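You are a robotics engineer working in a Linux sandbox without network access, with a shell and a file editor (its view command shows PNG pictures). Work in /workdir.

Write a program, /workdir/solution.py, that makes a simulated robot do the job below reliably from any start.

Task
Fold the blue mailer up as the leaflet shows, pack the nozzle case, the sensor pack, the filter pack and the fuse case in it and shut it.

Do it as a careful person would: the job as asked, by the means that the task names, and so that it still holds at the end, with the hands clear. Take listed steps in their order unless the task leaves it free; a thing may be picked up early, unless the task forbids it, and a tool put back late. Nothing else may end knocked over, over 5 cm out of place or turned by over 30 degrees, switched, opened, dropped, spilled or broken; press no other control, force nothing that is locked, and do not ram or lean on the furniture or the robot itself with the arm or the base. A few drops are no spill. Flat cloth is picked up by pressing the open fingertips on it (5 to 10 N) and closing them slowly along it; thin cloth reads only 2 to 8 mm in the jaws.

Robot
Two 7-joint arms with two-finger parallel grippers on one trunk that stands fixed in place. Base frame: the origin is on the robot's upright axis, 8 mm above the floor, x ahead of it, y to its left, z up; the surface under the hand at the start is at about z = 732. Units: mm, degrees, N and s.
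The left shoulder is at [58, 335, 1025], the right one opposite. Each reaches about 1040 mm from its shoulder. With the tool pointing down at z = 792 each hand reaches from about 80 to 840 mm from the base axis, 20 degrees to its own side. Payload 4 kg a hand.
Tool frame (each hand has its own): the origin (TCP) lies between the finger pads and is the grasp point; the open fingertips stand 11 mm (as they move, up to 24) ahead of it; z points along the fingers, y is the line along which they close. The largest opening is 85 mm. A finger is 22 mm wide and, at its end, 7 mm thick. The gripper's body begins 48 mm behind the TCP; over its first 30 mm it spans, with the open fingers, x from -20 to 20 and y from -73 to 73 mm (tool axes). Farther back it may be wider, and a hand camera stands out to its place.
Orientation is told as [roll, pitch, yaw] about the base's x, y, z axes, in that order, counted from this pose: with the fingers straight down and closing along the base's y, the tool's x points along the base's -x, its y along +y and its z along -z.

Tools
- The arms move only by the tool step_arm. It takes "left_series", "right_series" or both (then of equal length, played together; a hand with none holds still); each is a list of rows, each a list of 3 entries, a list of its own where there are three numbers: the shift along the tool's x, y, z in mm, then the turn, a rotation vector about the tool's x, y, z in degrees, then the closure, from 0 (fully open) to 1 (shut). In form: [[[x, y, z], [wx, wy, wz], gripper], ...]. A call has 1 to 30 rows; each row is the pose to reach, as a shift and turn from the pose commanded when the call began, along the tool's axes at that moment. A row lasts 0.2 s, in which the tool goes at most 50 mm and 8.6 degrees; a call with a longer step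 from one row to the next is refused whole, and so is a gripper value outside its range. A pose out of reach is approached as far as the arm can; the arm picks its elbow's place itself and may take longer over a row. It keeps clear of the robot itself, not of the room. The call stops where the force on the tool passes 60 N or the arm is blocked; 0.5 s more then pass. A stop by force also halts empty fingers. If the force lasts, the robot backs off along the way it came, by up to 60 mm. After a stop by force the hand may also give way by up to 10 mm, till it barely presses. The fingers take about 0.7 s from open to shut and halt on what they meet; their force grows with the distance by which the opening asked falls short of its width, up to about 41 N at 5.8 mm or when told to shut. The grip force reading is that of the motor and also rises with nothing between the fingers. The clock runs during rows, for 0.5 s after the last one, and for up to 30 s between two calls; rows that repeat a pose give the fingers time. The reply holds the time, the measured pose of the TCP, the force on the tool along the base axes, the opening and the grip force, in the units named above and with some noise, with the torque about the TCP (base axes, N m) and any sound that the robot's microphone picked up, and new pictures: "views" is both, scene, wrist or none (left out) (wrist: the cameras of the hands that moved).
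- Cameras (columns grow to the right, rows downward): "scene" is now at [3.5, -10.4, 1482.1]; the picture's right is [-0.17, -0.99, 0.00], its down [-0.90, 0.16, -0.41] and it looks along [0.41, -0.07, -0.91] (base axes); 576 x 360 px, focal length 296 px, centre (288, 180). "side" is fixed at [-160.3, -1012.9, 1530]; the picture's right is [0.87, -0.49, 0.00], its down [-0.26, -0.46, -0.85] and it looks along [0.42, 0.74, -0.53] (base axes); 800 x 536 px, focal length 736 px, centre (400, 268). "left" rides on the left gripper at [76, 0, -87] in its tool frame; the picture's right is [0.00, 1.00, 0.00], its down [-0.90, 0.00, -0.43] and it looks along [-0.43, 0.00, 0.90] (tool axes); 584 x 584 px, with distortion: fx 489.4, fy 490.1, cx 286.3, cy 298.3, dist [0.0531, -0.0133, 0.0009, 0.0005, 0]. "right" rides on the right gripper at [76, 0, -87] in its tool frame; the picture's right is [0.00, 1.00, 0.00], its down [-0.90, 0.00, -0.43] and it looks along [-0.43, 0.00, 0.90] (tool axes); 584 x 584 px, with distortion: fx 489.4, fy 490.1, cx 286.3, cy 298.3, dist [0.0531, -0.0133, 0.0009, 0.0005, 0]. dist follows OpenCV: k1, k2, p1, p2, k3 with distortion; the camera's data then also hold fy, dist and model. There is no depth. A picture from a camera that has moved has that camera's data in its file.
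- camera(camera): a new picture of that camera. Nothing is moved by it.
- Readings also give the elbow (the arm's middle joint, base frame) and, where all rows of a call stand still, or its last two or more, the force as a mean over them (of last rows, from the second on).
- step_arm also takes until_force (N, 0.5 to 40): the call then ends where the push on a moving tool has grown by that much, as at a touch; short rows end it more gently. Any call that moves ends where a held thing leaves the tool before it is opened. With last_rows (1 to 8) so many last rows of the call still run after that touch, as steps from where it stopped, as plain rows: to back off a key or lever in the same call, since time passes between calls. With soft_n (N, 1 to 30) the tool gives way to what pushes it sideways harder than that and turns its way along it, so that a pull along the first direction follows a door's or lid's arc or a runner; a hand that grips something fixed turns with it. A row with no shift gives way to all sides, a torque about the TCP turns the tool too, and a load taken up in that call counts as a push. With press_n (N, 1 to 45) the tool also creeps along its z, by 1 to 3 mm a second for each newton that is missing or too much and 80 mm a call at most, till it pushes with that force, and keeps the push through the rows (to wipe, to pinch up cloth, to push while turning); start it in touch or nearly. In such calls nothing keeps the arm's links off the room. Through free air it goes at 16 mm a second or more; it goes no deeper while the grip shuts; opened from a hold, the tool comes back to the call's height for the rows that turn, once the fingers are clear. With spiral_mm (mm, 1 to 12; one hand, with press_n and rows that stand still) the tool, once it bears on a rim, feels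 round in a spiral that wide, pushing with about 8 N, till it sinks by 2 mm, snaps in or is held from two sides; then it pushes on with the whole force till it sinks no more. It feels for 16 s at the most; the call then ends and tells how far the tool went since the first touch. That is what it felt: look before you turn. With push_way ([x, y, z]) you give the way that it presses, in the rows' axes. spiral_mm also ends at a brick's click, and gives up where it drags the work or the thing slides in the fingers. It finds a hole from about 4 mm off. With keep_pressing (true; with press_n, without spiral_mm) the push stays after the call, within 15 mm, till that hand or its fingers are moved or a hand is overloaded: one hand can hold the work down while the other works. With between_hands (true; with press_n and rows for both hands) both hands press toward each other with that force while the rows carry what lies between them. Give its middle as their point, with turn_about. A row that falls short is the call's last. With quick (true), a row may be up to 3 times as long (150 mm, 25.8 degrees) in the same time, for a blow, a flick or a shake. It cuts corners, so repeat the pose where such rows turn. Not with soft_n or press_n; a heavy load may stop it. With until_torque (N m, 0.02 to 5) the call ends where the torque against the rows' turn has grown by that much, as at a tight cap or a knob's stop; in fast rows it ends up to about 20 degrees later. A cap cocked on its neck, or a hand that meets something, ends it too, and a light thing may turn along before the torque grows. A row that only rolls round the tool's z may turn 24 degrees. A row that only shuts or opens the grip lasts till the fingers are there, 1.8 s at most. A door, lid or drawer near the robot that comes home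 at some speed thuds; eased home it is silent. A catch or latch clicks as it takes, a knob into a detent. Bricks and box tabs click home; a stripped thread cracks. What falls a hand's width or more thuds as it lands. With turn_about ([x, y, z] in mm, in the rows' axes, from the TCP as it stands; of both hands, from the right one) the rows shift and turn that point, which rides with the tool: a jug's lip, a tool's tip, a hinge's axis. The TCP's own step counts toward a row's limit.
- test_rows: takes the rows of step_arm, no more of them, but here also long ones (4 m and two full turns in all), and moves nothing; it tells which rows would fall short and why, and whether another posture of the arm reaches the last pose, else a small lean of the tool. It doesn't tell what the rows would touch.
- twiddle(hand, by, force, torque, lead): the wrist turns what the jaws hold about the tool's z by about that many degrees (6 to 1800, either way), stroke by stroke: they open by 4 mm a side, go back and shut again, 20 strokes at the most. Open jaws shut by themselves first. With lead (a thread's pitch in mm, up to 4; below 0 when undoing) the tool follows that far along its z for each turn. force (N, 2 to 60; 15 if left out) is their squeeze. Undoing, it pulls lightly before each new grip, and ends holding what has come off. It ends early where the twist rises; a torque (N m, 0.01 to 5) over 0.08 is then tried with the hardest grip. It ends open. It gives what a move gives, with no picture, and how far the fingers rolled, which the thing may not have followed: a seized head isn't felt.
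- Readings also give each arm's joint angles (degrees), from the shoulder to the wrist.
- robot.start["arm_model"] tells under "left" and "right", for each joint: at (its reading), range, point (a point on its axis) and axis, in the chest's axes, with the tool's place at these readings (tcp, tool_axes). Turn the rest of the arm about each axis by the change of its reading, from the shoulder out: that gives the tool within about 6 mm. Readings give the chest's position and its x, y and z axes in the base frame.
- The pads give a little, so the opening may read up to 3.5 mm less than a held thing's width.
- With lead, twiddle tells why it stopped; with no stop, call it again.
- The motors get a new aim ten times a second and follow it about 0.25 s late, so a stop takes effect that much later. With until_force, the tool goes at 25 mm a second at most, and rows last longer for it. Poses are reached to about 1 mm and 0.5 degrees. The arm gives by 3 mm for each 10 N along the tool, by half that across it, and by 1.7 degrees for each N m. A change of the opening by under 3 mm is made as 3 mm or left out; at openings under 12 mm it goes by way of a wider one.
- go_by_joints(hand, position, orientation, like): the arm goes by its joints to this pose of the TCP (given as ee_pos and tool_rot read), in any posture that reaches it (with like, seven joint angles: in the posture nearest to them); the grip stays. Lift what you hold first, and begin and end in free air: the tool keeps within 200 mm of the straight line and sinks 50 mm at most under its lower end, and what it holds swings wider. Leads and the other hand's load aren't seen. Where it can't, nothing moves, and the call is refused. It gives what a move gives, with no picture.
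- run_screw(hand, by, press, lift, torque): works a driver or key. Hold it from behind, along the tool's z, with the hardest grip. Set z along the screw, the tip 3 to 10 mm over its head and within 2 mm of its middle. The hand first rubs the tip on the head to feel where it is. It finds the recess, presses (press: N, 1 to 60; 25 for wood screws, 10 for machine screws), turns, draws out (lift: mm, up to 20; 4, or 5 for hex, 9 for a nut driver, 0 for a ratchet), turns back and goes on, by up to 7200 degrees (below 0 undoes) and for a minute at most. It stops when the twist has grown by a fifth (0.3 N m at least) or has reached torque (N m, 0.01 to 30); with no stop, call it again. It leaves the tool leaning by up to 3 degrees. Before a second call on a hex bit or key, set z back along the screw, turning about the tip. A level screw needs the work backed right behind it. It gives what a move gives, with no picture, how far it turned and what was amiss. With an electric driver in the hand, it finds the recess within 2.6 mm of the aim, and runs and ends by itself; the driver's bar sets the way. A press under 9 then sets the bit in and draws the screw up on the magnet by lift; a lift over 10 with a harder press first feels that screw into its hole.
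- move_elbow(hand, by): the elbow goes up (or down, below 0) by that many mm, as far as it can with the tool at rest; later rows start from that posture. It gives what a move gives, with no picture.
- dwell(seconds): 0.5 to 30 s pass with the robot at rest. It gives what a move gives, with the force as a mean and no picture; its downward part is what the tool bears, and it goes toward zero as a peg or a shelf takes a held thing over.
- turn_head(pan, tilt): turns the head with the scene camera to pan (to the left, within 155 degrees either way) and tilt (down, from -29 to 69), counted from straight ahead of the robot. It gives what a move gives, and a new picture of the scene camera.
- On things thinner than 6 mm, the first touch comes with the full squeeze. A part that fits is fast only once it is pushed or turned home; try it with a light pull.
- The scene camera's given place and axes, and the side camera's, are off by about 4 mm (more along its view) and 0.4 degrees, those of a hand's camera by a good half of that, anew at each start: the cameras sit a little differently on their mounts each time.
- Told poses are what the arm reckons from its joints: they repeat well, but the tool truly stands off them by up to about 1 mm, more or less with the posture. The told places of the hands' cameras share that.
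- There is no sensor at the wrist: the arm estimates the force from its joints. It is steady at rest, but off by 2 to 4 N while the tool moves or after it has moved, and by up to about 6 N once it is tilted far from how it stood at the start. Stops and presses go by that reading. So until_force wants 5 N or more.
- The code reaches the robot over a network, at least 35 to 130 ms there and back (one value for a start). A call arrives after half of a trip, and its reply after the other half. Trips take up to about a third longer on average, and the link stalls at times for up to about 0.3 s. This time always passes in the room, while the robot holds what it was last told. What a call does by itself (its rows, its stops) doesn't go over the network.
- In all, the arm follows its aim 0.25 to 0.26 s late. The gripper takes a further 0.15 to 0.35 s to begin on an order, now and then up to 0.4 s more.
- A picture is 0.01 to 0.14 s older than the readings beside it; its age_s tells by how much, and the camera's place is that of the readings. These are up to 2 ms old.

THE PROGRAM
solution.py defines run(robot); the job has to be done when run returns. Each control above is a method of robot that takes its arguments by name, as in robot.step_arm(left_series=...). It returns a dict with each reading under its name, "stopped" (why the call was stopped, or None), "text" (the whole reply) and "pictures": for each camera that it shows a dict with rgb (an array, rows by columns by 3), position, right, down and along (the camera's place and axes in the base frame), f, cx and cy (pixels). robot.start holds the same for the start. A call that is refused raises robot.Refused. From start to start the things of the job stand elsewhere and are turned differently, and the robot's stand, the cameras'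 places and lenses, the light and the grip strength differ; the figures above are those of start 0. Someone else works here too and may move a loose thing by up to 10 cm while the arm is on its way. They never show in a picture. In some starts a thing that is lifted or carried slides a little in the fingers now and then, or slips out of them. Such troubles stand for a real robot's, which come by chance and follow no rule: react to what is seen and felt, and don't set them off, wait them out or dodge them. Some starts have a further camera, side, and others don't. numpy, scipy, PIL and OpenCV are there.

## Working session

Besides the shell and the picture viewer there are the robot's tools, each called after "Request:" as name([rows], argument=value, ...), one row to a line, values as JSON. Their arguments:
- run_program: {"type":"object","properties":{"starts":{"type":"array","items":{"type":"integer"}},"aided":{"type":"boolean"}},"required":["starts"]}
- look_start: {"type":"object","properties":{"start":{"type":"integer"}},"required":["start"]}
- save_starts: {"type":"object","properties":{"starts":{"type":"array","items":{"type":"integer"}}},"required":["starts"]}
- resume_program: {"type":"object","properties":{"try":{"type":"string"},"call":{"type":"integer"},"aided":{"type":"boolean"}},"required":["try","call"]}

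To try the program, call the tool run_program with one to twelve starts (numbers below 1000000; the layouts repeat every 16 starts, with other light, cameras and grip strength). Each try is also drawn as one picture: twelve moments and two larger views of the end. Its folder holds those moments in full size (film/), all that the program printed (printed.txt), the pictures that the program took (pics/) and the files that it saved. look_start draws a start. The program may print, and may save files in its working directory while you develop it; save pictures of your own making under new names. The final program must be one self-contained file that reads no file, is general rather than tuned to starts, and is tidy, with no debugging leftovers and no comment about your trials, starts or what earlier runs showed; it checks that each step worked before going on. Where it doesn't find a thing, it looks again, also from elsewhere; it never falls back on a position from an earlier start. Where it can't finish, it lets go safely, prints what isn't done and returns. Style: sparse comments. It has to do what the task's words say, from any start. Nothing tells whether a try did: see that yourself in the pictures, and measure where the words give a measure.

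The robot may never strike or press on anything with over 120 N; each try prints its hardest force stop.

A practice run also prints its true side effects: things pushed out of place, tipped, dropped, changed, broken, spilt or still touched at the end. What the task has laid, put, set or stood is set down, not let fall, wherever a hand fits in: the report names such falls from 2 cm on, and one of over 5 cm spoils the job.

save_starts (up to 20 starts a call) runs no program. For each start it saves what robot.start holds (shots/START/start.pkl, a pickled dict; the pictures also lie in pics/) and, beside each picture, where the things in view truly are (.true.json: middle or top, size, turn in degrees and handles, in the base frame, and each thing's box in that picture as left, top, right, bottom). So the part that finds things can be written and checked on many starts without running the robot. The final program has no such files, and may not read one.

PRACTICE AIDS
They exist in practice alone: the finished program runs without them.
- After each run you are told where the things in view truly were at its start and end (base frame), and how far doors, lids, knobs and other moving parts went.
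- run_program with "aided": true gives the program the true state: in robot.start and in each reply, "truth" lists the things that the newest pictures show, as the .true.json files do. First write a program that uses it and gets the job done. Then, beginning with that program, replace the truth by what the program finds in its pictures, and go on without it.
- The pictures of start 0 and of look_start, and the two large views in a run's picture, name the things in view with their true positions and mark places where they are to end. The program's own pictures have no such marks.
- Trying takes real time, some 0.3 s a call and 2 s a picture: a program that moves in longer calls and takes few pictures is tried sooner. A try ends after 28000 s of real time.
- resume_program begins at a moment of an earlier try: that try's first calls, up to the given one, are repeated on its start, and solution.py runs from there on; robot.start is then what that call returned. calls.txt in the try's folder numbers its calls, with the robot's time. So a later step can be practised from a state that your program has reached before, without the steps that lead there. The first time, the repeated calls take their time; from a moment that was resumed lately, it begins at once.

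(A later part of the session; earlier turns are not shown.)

```bash
cd /workdir
cat > p1_arms.py <<'E'
"""Folds the blue mailer, packs the four spares in it and shuts it."""
import cv2
import numpy as np
from scipy import ndimage
from scipy.spatial import cKDTree
from scipy.spatial.transform import Rotation

HANDS = ('left', 'right')
OTHER = {'left': 'right', 'right': 'left'}
SIDE = {'left': -1, 'right': 1}
X, Y, Z = np.eye(3)
DOWN = np.diag([-1., 1., -1.])
LOWEST_BEARING = {'left': -215, 'right': -145}


class Setback(Exception):
    """A step did not go as planned."""


def vec(*a):
    return np.array(a, float)


def cosd(a):
    return np.cos(np.radians(a))


def sind(a):
    return np.sin(np.radians(a))


def wrapped(a, period=360):
    return (a + period / 2) % period - period / 2


def turn(axis, degrees=1):
    return cv2.Rodrigues(np.radians(degrees) * np.asarray(axis, float))[0]


def grip_axes(camera_bearing, lean_x=0, lean_y=0):
    """Fingers down, the camera at the given bearing, then the wrist leant towards +x and +y."""
    return turn(X, -lean_y) @ turn(Y, lean_x) @ turn(Z, camera_bearing - 180) @ DOWN


def tip_ahead(width):
    return np.sqrt(57.5 ** 2 - (width / 2 - 5.7) ** 2) - 33.2


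class Pose:
    """A hand: the point between its fingertips, its axes and its opening."""

    def __init__(self, tip, R, w):
        self.tip, self.R, self.w = np.array(tip, float), R, float(w)

    @property
    def tcp(self):
        return self.tip - tip_ahead(self.w) * self.R[:, 2]

    def moved(self, shift):
        return Pose(self.tip + shift, self.R, self.w)

    def raised(self, dz):
        return self.moved(Z * dz)

    def opened(self, w):
        return Pose(self.tip, self.R, w)

    def turned(self, point, axis, degrees):
        T = turn(axis, degrees)
        return Pose(point + T @ (self.tip - point), T @ self.R, self.w)

    def angles(self, hand):
        """The lean as a level rotation vector, and the camera's bearing within the wrist's range."""
        z = self.R[:, 2]
        lean = np.cross(-Z, z)
        lean *= np.degrees(np.arccos(np.clip(-z[2], -1, 1))) / max(np.linalg.norm(lean), 1e-9)
        x = turn(-lean) @ self.R[:, 0]
        low = LOWEST_BEARING[hand]
        return vec(lean[0], lean[1], (np.degrees(np.arctan2(x[1], x[0])) - low) % 360 + low)

    def towards(self, other, t, hand):
        a = self.angles(hand) * (1 - t) + other.angles(hand) * t
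        return Pose(self.tip + (other.tip - self.tip) * t, turn([a[0], a[1], 0]) @ grip_axes(a[2]),
                    self.w + (other.w - self.w) * t)


class Frame:
    def __init__(self, origin, yaw):
        self.origin, self.yaw, self.R = np.array(origin, float), yaw, turn(Z, yaw)

    def at(self, *point):
        return self.origin + self.R @ vec(*point)

    def local(self, point):
        return self.R.T @ (point - self.origin)

    def put(self, pose):
        return Pose(self.at(*pose.tip), self.R @ pose.R, pose.w)

    def get(self, pose):
        return Pose(self.local(pose.tip), self.R.T @ pose.R, pose.w)


class Arms:
    """Moves the hands through poses and keeps track of what they were last told."""

    def __init__(self, robot):
        self.robot, self.last, self.clicks = robot, robot.start, 0
        self.aim = {hand: self.measured(hand) for hand in HANDS}

    def measured(self, hand, w=None):
        R = Rotation.from_euler('xyz', self.last[hand + '_tool_rot'], degrees=True).as_matrix() @ DOWN
        w = np.clip(self.last[hand + '_grip_width'], 0, 85) if w is None else w
        return Pose(np.array(self.last[hand + '_ee_pos']) + tip_ahead(w) * R[:, 2], R, w)

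    def load(self, hand):
        return self.last[hand + '_wrist_force'][2]

    def wait(self, seconds):
        self.last = self.robot.dwell(seconds=seconds)

    def settle(self, hand):
        """In free air a hand stands where it was told to, which tells its aim after a stop."""
        there = self.measured(hand, self.aim[hand].w)
        if np.linalg.norm(there.tip - self.aim[hand].tip) > 2.5 or np.abs(there.R - self.aim[hand].R).max() > 0.02:
            self.aim[hand] = there

    def row(self, hand, pose):
        aim = self.aim[hand]
        return [(aim.R.T @ (pose.tcp - aim.tcp)).tolist(),
                Rotation.from_matrix(aim.R.T @ pose.R).as_rotvec(degrees=True).tolist(),
                float(np.clip(1 - pose.w / 85, 0, 1))]

    def play(self, paths):
        for i in range(0, len(next(iter(paths.values()))), 30):
            part = {hand: path[i:i + 30] for hand, path in paths.items()}
            self.last = self.robot.step_arm(**{hand + '_series': [self.row(hand, pose) for pose in path]
                                               for hand, path in part.items()})
            self.clicks += self.last['text'].count('click')
            self.aim.update({hand: path[-1] for hand, path in part.items()})
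            if self.last['stopped'] or 'short by' in self.last['text']:
                self.aim.update({hand: self.measured(hand, path[-1].w) for hand, path in part.items()})
                miss = max(np.linalg.norm(self.aim[hand].tip - path[-1].tip) for hand, path in part.items())
                if self.last['stopped'] or miss > 8:
                    raise Setback(self.last['stopped'] or 'a pose is out of reach')

    def go(self, ways, speed=200):
        """Takes one or both hands through lists of poses, in step with each other."""
        ways = {hand: [self.aim[hand]] + way for hand, way in ways.items()}
        paths = {hand: [] for hand in ways}
        for k in range(1, max(map(len, ways.values()))):
            legs = {hand: (way[min(k, len(way)) - 1], way[min(k, len(way) - 1)]) for hand, way in ways.items()}
            rows = int(np.ceil(max(max(np.linalg.norm(b.tip - a.tip) / min(36, speed * 0.2),
                                       np.linalg.norm(b.tcp - a.tcp) / 42,
                                       np.linalg.norm(b.angles(hand) - a.angles(hand)) / 7.5, 1)
                                   for hand, (a, b) in legs.items()) - 1e-6))
            for hand, (a, b) in legs.items():
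                paths[hand] += [a.towards(b, (i + 1) / rows, hand) for i in range(rows)]
        self.play(paths)
E
cat > r.py <<'E'

def T(o): return {t['name'].replace('blue mailer ', ''): t for t in o.get('truth') or []}
def run(robot):
    import pickle
    A=Arms(robot); out=[]
    def shot(c,tag):
        o=robot.camera(camera=c); out.append((tag,c,o['pictures'][c],T(o),{k:v for k,v in o.items() if k.startswith(('left_','right_'))})); return o
    A.go({h:[Pose([400,-470*SIDE[h],980],grip_axes(-90*SIDE[h]),85)] for h in HANDS})
    robot.turn_head(pan=0,tilt=58); t=T(shot('scene','survey'))
    m=t['blue mailer']; F=Frame([*m['centre'][:2],m['foot_top_z'][0]],m['yaw']); c=F.at(0,55,0); c[0]=min(c[0],560)
    for b,dx,dy,z in ((90,0,140,270),(0,70,120,230),(170,-110,120,230)):
        try: A.go({h:[Pose(c+vec(dx,-dy*SIDE[h],z),grip_axes(b*SIDE[h]*(1 if b>100 else -1)),85)] for h in HANDS})
        except Setback as e: print(b,e,[l for l in A.last['text'].split('\n') if 'short' in l])
        for h in HANDS: shot(h,'blank%d'%b)
    A.go({h:[Pose([400,-470*SIDE[h],950],grip_axes(0),85)] for h in HANDS})
    for n in ('nozzle case','sensor pack','filter pack','fuse case'):
        p=vec(*t[n]['centre']); h='left' if p[1]>0 else 'right'; p[0]=min(p[0],680)
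        try: A.go({h:[Pose(p+vec(30,0,110),grip_axes(0),85)]})
        except Setback as e: print(n,e)
        shot(h,n)
    pickle.dump(out,open('shots.pkl','wb'))
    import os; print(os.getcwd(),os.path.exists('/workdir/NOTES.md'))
E
cat p1_arms.py r.py > solution.py
```

```text
(no output)
```

Request:
run_program(starts=[2,3,5,13], aided=true)

```text
start 2: the program ran to its end; ended at 38 s after 22 calls; force stops 0; side effects: none; picture: runs/052_start2/film.png
truly, at the start (base frame, mm): blue mailer middle [360.0, 19.0, 739.0], turned -87.0 degrees; nozzle case middle [252.0, 238.0, 746.0], turned 107.0 degrees; blue mailer inside top [364.0, 19.0, 741.0], turned -87.0 degrees; sensor pack middle [412.0, 265.0, 746.0], turned -176.0 degrees; filter pack middle [374.0, -448.0, 746.0], turned 138.0 degrees; fuse case middle [668.0, -231.0, 746.0], turned -166.0 degrees; blue mailer right back ear middle [450.0, -96.0, 739.0], turned to 0.0 degrees (shut 90.0, open 0.0); blue mailer right lid wing middle [535.0, -79.0, 739.0], turned to 0.0 degrees (shut 90.0, open 0.0); blue mailer right inner wall middle [371.0, -171.0, 739.0], turned to 0.0 degrees (shut 90.0, open 0.0); blue mailer right wall top middle [369.0, -140.0, 739.0], turned to 0.0 degrees (shut 90.0, open 0.0); blue mailer right outer wall middle [367.0, -108.0, 739.0], turned to -0.0 degrees (shut 90.0, open 0.0); blue mailer left back ear middle [437.0, 143.0, 739.0], turned to 0.0 degrees (shut 90.0, open 0.0); blue mailer left wall top middle [351.0, 177.0, 739.0], turned to 0.0 degrees (shut 90.0, open 0.0); blue mailer left outer wall middle [353.0, 146.0, 739.0], turned to -0.0 degrees (shut 90.0, open 0.0); blue mailer left inner wall middle [349.0, 209.0, 739.0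], turned to 0.0 degrees (shut 90.0, open 0.0); blue mailer left lid wing middle [523.0, 136.0, 739.0], turned to 0.0 degrees (shut 90.0, open 0.0)
truly, at the end (base frame, mm): blue mailer middle [360.0, 19.0, 739.0], turned -87.0 degrees; nozzle case middle [252.0, 238.0, 746.0], turned 107.0 degrees; blue mailer inside top [364.0, 19.0, 741.0], turned -87.0 degrees; sensor pack middle [412.0, 265.0, 746.0], turned -176.0 degrees; filter pack middle [374.0, -448.0, 746.0], turned 138.0 degrees; fuse case middle [668.0, -231.0, 746.0], turned -166.0 degrees; blue mailer left inner wall middle [349.0, 209.0, 739.0], turned to 0.0 degrees (shut 90.0, open 0.0); blue mailer left back ear middle [437.0, 143.0, 739.0], turned to 0.0 degrees (shut 90.0, open 0.0); blue mailer left wall top middle [351.0, 177.0, 739.0], turned to 0.0 degrees (shut 90.0, open 0.0); blue mailer left outer wall middle [353.0, 146.0, 739.0], turned to -0.0 degrees (shut 90.0, open 0.0); blue mailer left lid wing middle [523.0, 136.0, 739.0], turned to 0.0 degrees (shut 90.0, open 0.0); blue mailer left front ear middle [269.0, 134.0, 739.0], turned to -0.0 degrees (shut 90.0, open 0.0); blue mailer right lid wing middle [535.0, -79.0, 739.0], turned to 0.0 degrees (shut 90.0, open 0.0); blue mailer back wall middle [445.0, 24.0, 739.0], turned to -0.0 degrees (shut 90.0, open 0.0); blue mailer lid middle [528.0, 29.0, 739.0], turned to -0.0 degrees (shut 90.0, open 0.0); mailer leaflet middle [833.0, 22.0, 870.0], turned -72.0 degrees
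truly, parts that move: blue mailer right back ear turns from 90 (shut) to 0 (open) degrees: 0 at the start, 0 to 0 on the way, 0 at the end; blue mailer right lid wing turns from 90 (shut) to 0 (open) degrees: 0 at the start, 0 to 0 on the way, 0 at the end; blue mailer right inner wall turns from 90 (shut) to 0 (open) degrees: 0 at the start, 0 to 0 on the way, 0 at the end; blue mailer right wall top turns from 90 (shut) to 0 (open) degrees: 0 at the start, 0 to 0 on the way, 0 at the end; blue mailer right outer wall turns from 90 (shut) to 0 (open) degrees: -0 at the start, -0 to -0 on the way, -0 at the end; blue mailer left back ear turns from 90 (shut) to 0 (open) degrees: 0 at the start, 0 to 0 on the way, 0 at the end; blue mailer left wall top turns from 90 (shut) to 0 (open) degrees: 0 at the start, 0 to 0 on the way, 0 at the end; blue mailer left outer wall turns from 90 (shut) to 0 (open) degrees: -0 at the start, -0 to -0 on the way, -0 at the end
/workdir/runs/052_start2 True

start 3: the program ran to its end; ended at 34 s after 22 calls; force stops 0; side effects: none; picture: runs/052_start3/film.png
truly, at the start (base frame, mm): blue mailer middle [442.0, 14.0, 738.0], turned -126.0 degrees; nozzle case middle [497.0, 453.0, 744.0], turned 24.0 degrees; blue mailer inside top [445.0, 11.0, 739.0], turned -126.0 degrees; sensor pack middle [363.0, 446.0, 745.0], turned 120.0 degrees; filter pack middle [439.0, -247.0, 744.0], turned 44.0 degrees; fuse case middle [536.0, -302.0, 744.0], turned -31.0 degrees; blue mailer lid middle [579.0, -84.0, 738.0], turned to -0.0 degrees (shut 90.0, open 0.0); blue mailer back wall middle [511.0, -36.0, 738.0], turned to -0.0 degrees (shut 90.0, open 0.0); blue mailer right lid wing middle [517.0,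 -173.0, 738.0], turned to 0.0 degrees (shut 90.0, open 0.0); blue mailer right back ear middle [441.0, -132.0, 738.0], turned to 0.0 degrees (shut 90.0, open 0.0); blue mailer tuck flap middle [644.0, -131.0, 738.0], turned to -0.0 degrees (shut 90.0, open 0.0); blue mailer left lid wing middle [643.0, 3.0, 738.0], turned to 0.0 degrees (shut 90.0, open 0.0); blue mailer right outer wall middle [368.0, -90.0, 738.0], turned to -0.0 degrees (shut 90.0, open 0.0); blue mailer left back ear middle [580.0, 62.0, 738.0], turned to 0.0 degrees (shut 90.0, open 0.0); blue mailer right wall top middle [350.0, -116.0, 738.0], turned to 0.0 degrees (shut 90.0, open 0.0); blue mailer right inner wall middle [331.0, -141.0, 738.0], turned to 0.0 degrees (shut 90.0, open 0.0)
truly, at the end (base frame, mm): blue mailer middle [442.0, 14.0, 738.0], turned -126.0 degrees; nozzle case middle [497.0, 453.0, 744.0], turned 24.0 degrees; blue mailer inside top [445.0, 11.0, 739.0], turned -126.0 degrees; sensor pack middle [363.0, 446.0, 745.0], turned 120.0 degrees; filter pack middle [439.0, -247.0, 744.0], turned 44.0 degrees; fuse case middle [536.0, -302.0, 744.0], turned -31.0 degrees; blue mailer right lid wing middle [517.0, -173.0, 738.0], turned to 0.0 degrees (shut 90.0, open 0.0); blue mailer tuck flap middle [644.0, -131.0, 738.0], turned to -0.0 degrees (shut 90.0, open 0.0); blue mailer right back ear middle [441.0, -132.0, 738.0], turned to 0.0 degrees (shut 90.0, open 0.0); blue mailer lid middle [579.0, -84.0, 738.0], turned to -0.0 degrees (shut 90.0, open 0.0); blue mailer back wall middle [511.0, -36.0, 738.0], turned to -0.0 degrees (shut 90.0, open 0.0); blue mailer right inner wall middle [331.0, -141.0, 738.0], turned to 0.0 degrees (shut 90.0, open 0.0); blue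 mailer right wall top middle [350.0, -116.0, 738.0], turned to 0.0 degrees (shut 90.0, open 0.0); blue mailer right outer wall middle [368.0, -90.0, 738.0], turned to -0.0 degrees (shut 90.0, open 0.0); blue mailer left front ear middle [444.0, 160.0, 738.0], turned to -0.0 degrees (shut 90.0, open 0.0); blue mailer left lid wing middle [643.0, 3.0, 738.0], turned to 0.0 degrees (shut 90.0, open 0.0)
truly, parts that move: blue mailer lid turns from 90 (shut) to 0 (open) degrees: -0 at the start, -0 to -0 on the way, -0 at the end; blue mailer back wall turns from 90 (shut) to 0 (open) degrees: -0 at the start, -0 to -0 on the way, -0 at the end; blue mailer right lid wing turns from 90 (shut) to 0 (open) degrees: 0 at the start, 0 to 0 on the way, 0 at the end; blue mailer right back ear turns from 90 (shut) to 0 (open) degrees: 0 at the start, 0 to 0 on the way, 0 at the end; blue mailer tuck flap turns from 90 (shut) to 0 (open) degrees: -0 at the start, -0 to -0 on the way, -0 at the end; blue mailer left lid wing turns from 90 (shut) to 0 (open) degrees: 0 at the start, 0 to 0 on the way, 0 at the end; blue mailer right outer wall turns from 90 (shut) to 0 (open) degrees: -0 at the start, -0 to -0 on the way, -0 at the end; blue mailer left back ear turns from 90 (shut) to 0 (open) degrees: 0 at the start, 0 to 0 on the way, 0 at the end
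/workdir/runs/052_start3 True

start 5: the program ran to its end; ended at 36 s after 22 calls; force stops 0; side effects: none; picture: runs/052_start5/film.png
truly, at the start (base frame, mm): blue mailer middle [493.0, -25.0, 734.0], turned -164.0 degrees; nozzle case middle [458.0, 253.0, 741.0], turned -128.0 degrees; blue mailer inside top [494.0, -29.0, 736.0], turned -164.0 degrees; sensor pack middle [649.0, 223.0, 741.0], turned -52.0 degrees; filter pack middle [301.0, -286.0, 741.0], turned 159.0 degrees; fuse case middle [507.0, -384.0, 741.0], turned -22.0 degrees; blue mailer right lid wing middle [434.0, -217.0, 734.0], turned to 0.0 degrees (shut 90.0, open 0.0); blue mailer lid middle [538.0, -187.0, 734.0], turned to -0.0 degrees (shut 90.0, open 0.0); blue mailer tuck flap middle [560.0, -264.0, 734.0], turned to -0.0 degrees (shut 90.0, open 0.0); blue mailer back wall middle [516.0, -107.0, 734.0], turned to -0.0 degrees (shut 90.0, open 0.0); blue mailer right back ear middle [400.0, -138.0, 734.0], turned to 0.0 degrees (shut 90.0, open 0.0); blue mailer left lid wing middle [642.0, -159.0, 734.0], turned to 0.0 degrees (shut 90.0, open 0.0); blue mailer front wall middle [470.0, 57.0, 734.0], turned to 0.0 degrees (shut 90.0, open 0.0); blue mailer right front ear middle [355.0, 23.0, 734.0], turned to -0.0 degrees (shut 90.0, open 0.0); blue mailer right outer wall middle [370.0, -59.0, 734.0], turned to -0.0 degrees (shut 90.0, open 0.0); blue mailer left back ear middle [631.0, -73.0, 734.0], turned to 0.0 degrees (shut 90.0, open 0.0)
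truly, at the end (base frame, mm): blue mailer middle [493.0, -25.0, 734.0], turned -164.0 degrees; nozzle case middle [458.0, 253.0, 741.0], turned -128.0 degrees; blue mailer inside top [494.0, -29.0, 736.0], turned -164.0 degrees; sensor pack middle [649.0, 223.0, 741.0], turned -52.0 degrees; filter pack middle [301.0, -286.0, 741.0], turned 159.0 degrees; fuse case middle [507.0, -384.0, 741.0], turned -22.0 degrees; blue mailer tuck flap middle [560.0, -264.0, 734.0], turned to -0.0 degrees (shut 90.0, open 0.0); blue mailer left front ear middle [586.0, 88.0, 734.0], turned to -0.0 degrees (shut 90.0, open 0.0); blue mailer right lid wing middle [434.0, -217.0, 734.0], turned to 0.0 degrees (shut 90.0, open 0.0); blue mailer left inner wall middle [676.0, 26.0, 734.0], turned to 0.0 degrees (shut 90.0, open 0.0); blue mailer lid middle [538.0, -187.0, 734.0], turned to -0.0 degrees (shut 90.0, open 0.0); blue mailer left wall top middle [646.0, 18.0, 734.0], turned to 0.0 degrees (shut 90.0, open 0.0); blue mailer left outer wall middle [615.0, 9.0, 734.0], turned to -0.0 degrees (shut 90.0, open 0.0); blue mailer left lid wing middle [642.0, -159.0, 734.0], turned to 0.0 degrees (shut 90.0, open 0.0); blue mailer front wall middle [470.0, 57.0, 734.0], turned to 0.0 degrees (shut 90.0, open 0.0); blue mailer back wall middle [516.0, -107.0, 734.0], turned to -0.0 degrees (shut 90.0, open 0.0)
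truly, parts that move: blue mailer right lid wing turns from 90 (shut) to 0 (open) degrees: 0 at the start, 0 to 0 on the way, 0 at the end; blue mailer lid turns from 90 (shut) to 0 (open) degrees: -0 at the start, -0 to -0 on the way, -0 at the end; blue mailer tuck flap turns from 90 (shut) to 0 (open) degrees: -0 at the start, -0 to -0 on the way, -0 at the end; blue mailer back wall turns from 90 (shut) to 0 (open) degrees: -0 at the start, -0 to -0 on the way, -0 at the end; blue mailer right back ear turns from 90 (shut) to 0 (open) degrees: 0 at the start, 0 to 0 on the way, 0 at the end; blue mailer left lid wing turns from 90 (shut) to 0 (open) degrees: 0 at the start, 0 to 0 on the way, 0 at the end; blue mailer front wall turns from 90 (shut) to 0 (open) degrees: 0 at the start, 0 to 0 on the way, 0 at the end; blue mailer right front ear turns from 90 (shut) to 0 (open) degrees: -0 at the start, -0 to -0 on the way, -0 at the end
/workdir/runs/052_start5 True

start 13: the program ran to its end; ended at 37 s after 22 calls; force stops 0; side effects: none; picture: runs/052_start13/film.png
truly, at the start (base frame, mm): blue mailer middle [507.0, 91.0, 738.0], turned -179.0 degrees; nozzle case middle [687.0, 251.0, 745.0], turned -117.0 degrees; blue mailer inside top [507.0, 87.0, 740.0], turned -179.0 degrees; sensor pack middle [491.0, 280.0, 745.0], turned -47.0 degrees; filter pack middle [645.0, -293.0, 745.0], turned -80.0 degrees; fuse case middle [362.0, -270.0, 745.0], turned 20.0 degrees; blue mailer tuck flap middle [512.0, -157.0, 738.0], turned to -0.0 degrees (shut 90.0, open 0.0); blue mailer lid middle [510.0, -77.0, 738.0], turned to -0.0 degrees (shut 90.0, open 0.0); blue mailer right lid wing middle [402.0, -80.0, 738.0],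 turned to 0.0 degrees (shut 90.0, open 0.0); blue mailer left lid wing middle [618.0, -76.0, 738.0], turned to 0.0 degrees (shut 90.0, open 0.0); blue mailer front wall middle [505.0, 176.0, 738.0], turned to 0.0 degrees (shut 90.0, open 0.0); blue mailer back wall middle [508.0, 6.0, 738.0], turned to -0.0 degrees (shut 90.0, open 0.0); blue mailer right front ear middle [385.0, 173.0, 738.0], turned to -0.0 degrees (shut 90.0, open 0.0); blue mailer right back ear middle [389.0, 5.0, 738.0], turned to 0.0 degrees (shut 90.0, open 0.0); blue mailer left front ear middle [625.0, 178.0, 738.0], turned to -0.0 degrees (shut 90.0, open 0.0); blue mailer left back ear middle [628.0, 10.0, 738.0], turned to 0.0 degrees (shut 90.0, open 0.0)
truly, at the end (base frame, mm): blue mailer middle [507.0, 91.0, 738.0], turned -179.0 degrees; nozzle case middle [687.0, 251.0, 745.0], turned -117.0 degrees; blue mailer inside top [507.0, 87.0, 740.0], turned -179.0 degrees; sensor pack middle [491.0, 280.0, 745.0], turned -47.0 degrees; filter pack middle [645.0, -293.0, 745.0], turned -80.0 degrees; fuse case middle [362.0, -270.0, 745.0], turned 20.0 degrees; blue mailer front wall middle [505.0, 176.0, 738.0], turned to 0.0 degrees (shut 90.0, open 0.0); blue mailer left front ear middle [625.0, 178.0, 738.0], turned to -0.0 degrees (shut 90.0, open 0.0); blue mailer tuck flap middle [512.0, -157.0, 738.0], turned to -0.0 degrees (shut 90.0, open 0.0); blue mailer right front ear middle [385.0, 173.0, 738.0], turned to -0.0 degrees (shut 90.0, open 0.0); blue mailer right lid wing middle [402.0, -80.0, 738.0], turned to 0.0 degrees (shut 90.0, open 0.0); blue mailer left outer wall middle [634.0, 94.0, 738.0], turned to -0.0 degrees (shut 90.0, open 0.0); blue mailer lid middle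 [510.0, -77.0, 738.0], turned to -0.0 degrees (shut 90.0, open 0.0); blue mailer left wall top middle [665.0, 95.0, 738.0], turned to 0.0 degrees (shut 90.0, open 0.0); blue mailer right outer wall middle [380.0, 89.0, 738.0], turned to -0.0 degrees (shut 90.0, open 0.0); blue mailer left inner wall middle [697.0, 96.0, 738.0], turned to 0.0 degrees (shut 90.0, open 0.0)
truly, parts that move: blue mailer tuck flap turns from 90 (shut) to 0 (open) degrees: -0 at the start, -0 to -0 on the way, -0 at the end; blue mailer lid turns from 90 (shut) to 0 (open) degrees: -0 at the start, -0 to -0 on the way, -0 at the end; blue mailer right lid wing turns from 90 (shut) to 0 (open) degrees: 0 at the start, 0 to 0 on the way, 0 at the end; blue mailer left lid wing turns from 90 (shut) to 0 (open) degrees: 0 at the start, 0 to 0 on the way, 0 at the end; blue mailer front wall turns from 90 (shut) to 0 (open) degrees: 0 at the start, 0 to 0 on the way, 0 at the end; blue mailer back wall turns from 90 (shut) to 0 (open) degrees: -0 at the start, -0 to -0 on the way, -0 at the end; blue mailer right front ear turns from 90 (shut) to 0 (open) degrees: -0 at the start, -0 to -0 on the way, -0 at the end; blue mailer right back ear turns from 90 (shut) to 0 (open) degrees: 0 at the start, 0 to 0 on the way, 0 at the end
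/workdir/runs/052_start13 True
```

```bash
cd /workdir && ls
```

```text
clash.py
dbg.py
e1.py
e10.py
e2.py
e3.py
e4.py
e5.py
e6.py
e7.py
e8.py
e9.py
fold.py
lib.py
mk.sh
model.py
o16.py
p1_arms.py
pics
r.py
r_lid.py
r_roll.py
runs
shots
solution.py
start0
t.py
tr.py
v
vis.py
```

```bash
cd /workdir && cat p1_arms.py r.py model.py fold.py
```

```text
"""Folds the blue mailer, packs the four spares in it and shuts it."""
import cv2
import numpy as np
from scipy import ndimage
from scipy.spatial import cKDTree
from scipy.spatial.transform import Rotation

HANDS = ('left', 'right')
OTHER = {'left': 'right', 'right': 'left'}
SIDE = {'left': -1, 'right': 1}
X, Y, Z = np.eye(3)
DOWN = np.diag([-1., 1., -1.])
LOWEST_BEARING = {'left': -215, 'right': -145}


class Setback(Exception):
    """A step did not go as planned."""


def vec(*a):
    return np.array(a, float)


def cosd(a):
    return np.cos(np.radians(a))


def sind(a):
    return np.sin(np.radians(a))


def wrapped(a, period=360):
    return (a + period / 2) % period - period / 2


def turn(axis, degrees=1):
    return cv2.Rodrigues(np.radians(degrees) * np.asarray(axis, float))[0]


def grip_axes(camera_bearing, lean_x=0, lean_y=0):
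    """Fingers down, the camera at the given bearing, then the wrist leant towards +x and +y."""
    return turn(X, -lean_y) @ turn(Y, lean_x) @ turn(Z, camera_bearing - 180) @ DOWN


def tip_ahead(width):
    return np.sqrt(57.5 ** 2 - (width / 2 - 5.7) ** 2) - 33.2


class Pose:
    """A hand: the point between its fingertips, its axes and its opening."""

    def __init__(self, tip, R, w):
        self.tip, self.R, self.w = np.array(tip, float), R, float(w)

    @property
    def tcp(self):
        return self.tip - tip_ahead(self.w) * self.R[:, 2]

    def moved(self, shift):
        return Pose(self.tip + shift, self.R, self.w)

    def raised(self, dz):
        return self.moved(Z * dz)

    def opened(self, w):
        return Pose(self.tip, self.R, w)

    def turned(self, point, axis, degrees):
        T = turn(axis, degrees)
        return Pose(point + T @ (self.tip - point), T @ self.R, self.w)

    def angles(self, hand):
        """The lean as a level rotation vector, and the camera's bearing within the wrist's range."""
        z = self.R[:, 2]
        lean = np.cross(-Z, z)
        lean *= np.degrees(np.arccos(np.clip(-z[2], -1, 1))) / max(np.linalg.norm(lean), 1e-9)
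        x = turn(-lean) @ self.R[:, 0]
        low = LOWEST_BEARING[hand]
        return vec(lean[0], lean[1], (np.degrees(np.arctan2(x[1], x[0])) - low) % 360 + low)

    def towards(self, other, t, hand):
        a = self.angles(hand) * (1 - t) + other.angles(hand) * t
        return Pose(self.tip + (other.tip - self.tip) * t, turn([a[0], a[1], 0]) @ grip_axes(a[2]),
                    self.w + (other.w - self.w) * t)


class Frame:
    def __init__(self, origin, yaw):
        self.origin, self.yaw, self.R = np.array(origin, float), yaw, turn(Z, yaw)

    def at(self, *point):
        return self.origin + self.R @ vec(*point)

    def local(self, point):
        return self.R.T @ (point - self.origin)

    def put(self, pose):
        return Pose(self.at(*pose.tip), self.R @ pose.R, pose.w)

    def get(self, pose):
        return Pose(self.local(pose.tip), self.R.T @ pose.R, pose.w)


class Arms:
    """Moves the hands through poses and keeps track of what they were last told."""

    def __init__(self, robot):
        self.robot, self.last, self.clicks = robot, robot.start, 0
        self.aim = {hand: self.measured(hand) for hand in HANDS}

    def measured(self, hand, w=None):
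        R = Rotation.from_euler('xyz', self.last[hand + '_tool_rot'], degrees=True).as_matrix() @ DOWN
        w = np.clip(self.last[hand + '_grip_width'], 0, 85) if w is None else w
        return Pose(np.array(self.last[hand + '_ee_pos']) + tip_ahead(w) * R[:, 2], R, w)

    def load(self, hand):
        return self.last[hand + '_wrist_force'][2]

    def wait(self, seconds):
        self.last = self.robot.dwell(seconds=seconds)

    def settle(self, hand):
        """In free air a hand stands where it was told to, which tells its aim after a stop."""
        there = self.measured(hand, self.aim[hand].w)
        if np.linalg.norm(there.tip - self.aim[hand].tip) > 2.5 or np.abs(there.R - self.aim[hand].R).max() > 0.02:
            self.aim[hand] = there

    def row(self, hand, pose):
        aim = self.aim[hand]
        return [(aim.R.T @ (pose.tcp - aim.tcp)).tolist(),
                Rotation.from_matrix(aim.R.T @ pose.R).as_rotvec(degrees=True).tolist(),
                float(np.clip(1 - pose.w / 85, 0, 1))]

    def play(self, paths):
        for i in range(0, len(next(iter(paths.values()))), 30):
            part = {hand: path[i:i + 30] for hand, path in paths.items()}
            self.last = self.robot.step_arm(**{hand + '_series': [self.row(hand, pose) for pose in path]
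                                               for hand, path in part.items()})
            self.clicks += self.last['text'].count('click')
            self.aim.update({hand: path[-1] for hand, path in part.items()})
            if self.last['stopped'] or 'short by' in self.last['text']:
                self.aim.update({hand: self.measured(hand, path[-1].w) for hand, path in part.items()})
                miss = max(np.linalg.norm(self.aim[hand].tip - path[-1].tip) for hand, path in part.items())
                if self.last['stopped'] or miss > 8:
                    raise Setback(self.last['stopped'] or 'a pose is out of reach')

    def go(self, ways, speed=200):
        """Takes one or both hands through lists of poses, in step with each other."""
        ways = {hand: [self.aim[hand]] + way for hand, way in ways.items()}
        paths = {hand: [] for hand in ways}
        for k in range(1, max(map(len, ways.values()))):
            legs = {hand: (way[min(k, len(way)) - 1], way[min(k, len(way) - 1)]) for hand, way in ways.items()}
            rows = int(np.ceil(max(max(np.linalg.norm(b.tip - a.tip) / min(36, speed * 0.2),
                                       np.linalg.norm(b.tcp - a.tcp) / 42,
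                                       np.linalg.norm(b.angles(hand) - a.angles(hand)) / 7.5, 1)
                                   for hand, (a, b) in legs.items()) - 1e-6))
            for hand, (a, b) in legs.items():
                paths[hand] += [a.towards(b, (i + 1) / rows, hand) for i in range(rows)]
        self.play(paths)

def T(o): return {t['name'].replace('blue mailer ', ''): t for t in o.get('truth') or []}
def run(robot):
    import pickle
    A=Arms(robot); out=[]
    def shot(c,tag):
        o=robot.camera(camera=c); out.append((tag,c,o['pictures'][c],T(o),{k:v for k,v in o.items() if k.startswith(('left_','right_'))})); return o
    A.go({h:[Pose([400,-470*SIDE[h],980],grip_axes(-90*SIDE[h]),85)] for h in HANDS})
    robot.turn_head(pan=0,tilt=58); t=T(shot('scene','survey'))
    m=t['blue mailer']; F=Frame([*m['centre'][:2],m['foot_top_z'][0]],m['yaw']); c=F.at(0,55,0); c[0]=min(c[0],560)
    for b,dx,dy,z in ((90,0,140,270),(0,70,120,230),(170,-110,120,230)):
        try: A.go({h:[Pose(c+vec(dx,-dy*SIDE[h],z),grip_axes(b*SIDE[h]*(1 if b>100 else -1)),85)] for h in HANDS})
        except Setback as e: print(b,e,[l for l in A.last['text'].split('\n') if 'short' in l])
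        for h in HANDS: shot(h,'blank%d'%b)
    A.go({h:[Pose([400,-470*SIDE[h],950],grip_axes(0),85)] for h in HANDS})
    for n in ('nozzle case','sensor pack','filter pack','fuse case'):
        p=vec(*t[n]['centre']); h='left' if p[1]>0 else 'right'; p[0]=min(p[0],680)
        try: A.go({h:[Pose(p+vec(30,0,110),grip_axes(0),85)]})
        except Setback as e: print(n,e)
        shot(h,n)
    pickle.dump(out,open('shots.pkl','wb'))
    import os; print(os.getcwd(),os.path.exists('/workdir/NOTES.md'))


def mirrored(points):
    return [(-x, y) for x, y in points[::-1]]


def both(points):
    return points + mirrored(points)


CARD = 2.6
# name: parent, a point on the crease, the way the panel runs from it, its outline on the flat blank
PANELS = {
    'base': (None, None, None, both([(98, -56.5), (98, 56.5)])),
    'front': ('base', (0, -56.5), -Y, both([(0, -102.5), (8, -105.5), (11, -113.5), (95, -113.5), (95, -56.5)])),
    'back': ('base', (0, 56.5), Y, both([(95, 56.5), (95, 113.5)])),
    'lid': ('back', (0, 113.5), Y, both([(87, 113.5), (87, 222.8)])),
    'flap': ('lid', (0, 222.8), Y, both([(83, 222.8), (83, 253.5), (77, 267.5), (63, 273.5)])),
}
for _name, _side in (('right', 1), ('left', -1)):
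    for _part, _parent, _x, _outline in (
            ('outer', 'base', 98, [(98, -58.5), (155.6, -58.5), (155.6, 58.5), (98, 58.5)]),
            ('top', _name + ' outer', 155.6, [(155.6, -54.5), (162.2, -54.5), (162.2, 54.5), (155.6, 54.5)]),
            ('inner', _name + ' top', 162.2, [(162.2, -54.5), (217.5, -51), (217.5, 51), (162.2, 54.5)]),
            ('front ear', 'front', 95, [(95, -111), (123, -110.5), (148, -95), (148, -59), (95, -59)]),
            ('back ear', 'back', 95, [(95, 59), (148, 59), (148, 95), (123, 110.5), (95, 111)]),
            ('wing', 'lid', 87, [(87, 116), (94, 117), (103, 121), (113, 129.5), (123, 143), (134.8, 163.5),
                                 (134.8, 200), (87, 216)])):
        PANELS[_name + ' ' + _part] = (_parent, (_x * _side, 0), X * _side, _outline if _side > 0 else mirrored(_outline))


def folded(name, points, angles):
    """Where points of a panel, given on the flat blank, lie with the creases at these angles."""
    points = np.array(points, float)
    while PANELS[name][0]:
        parent, crease, out, _ = PANELS[name]
        pivot = vec(*crease, CARD / 2)
        points = pivot + (points - pivot) @ turn(np.cross(out, Z), angles.get(name, 0)).T
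        name = parent
    return points

def cosd(a): return np.cos(np.radians(a))
def sind(a): return np.sin(np.radians(a))


class Crease:
    """A hinge through point; its panel runs along out when flat and folds towards up."""

    def __init__(self, point, out, up=Z):
        self.p, self.u, self.v = np.array(point, float), np.array(out, float), np.array(up, float)

    def along(self, a):
        return cosd(a) * self.u + sind(a) * self.v

    def behind(self, a):
        return self.along(a - 90)

    def finger(self, corner, slope):
        """Shut fingers that rise at slope from their leading corner, with the camera behind them."""
        x, z = self.behind(slope), -self.along(slope)
        return Pose(corner + 11 * x, np.array([x, np.cross(z, x), z]).T, 0)

    def face(self, a, r):
        return self.p + r * self.along(a) + 1.3 * self.behind(a)
```

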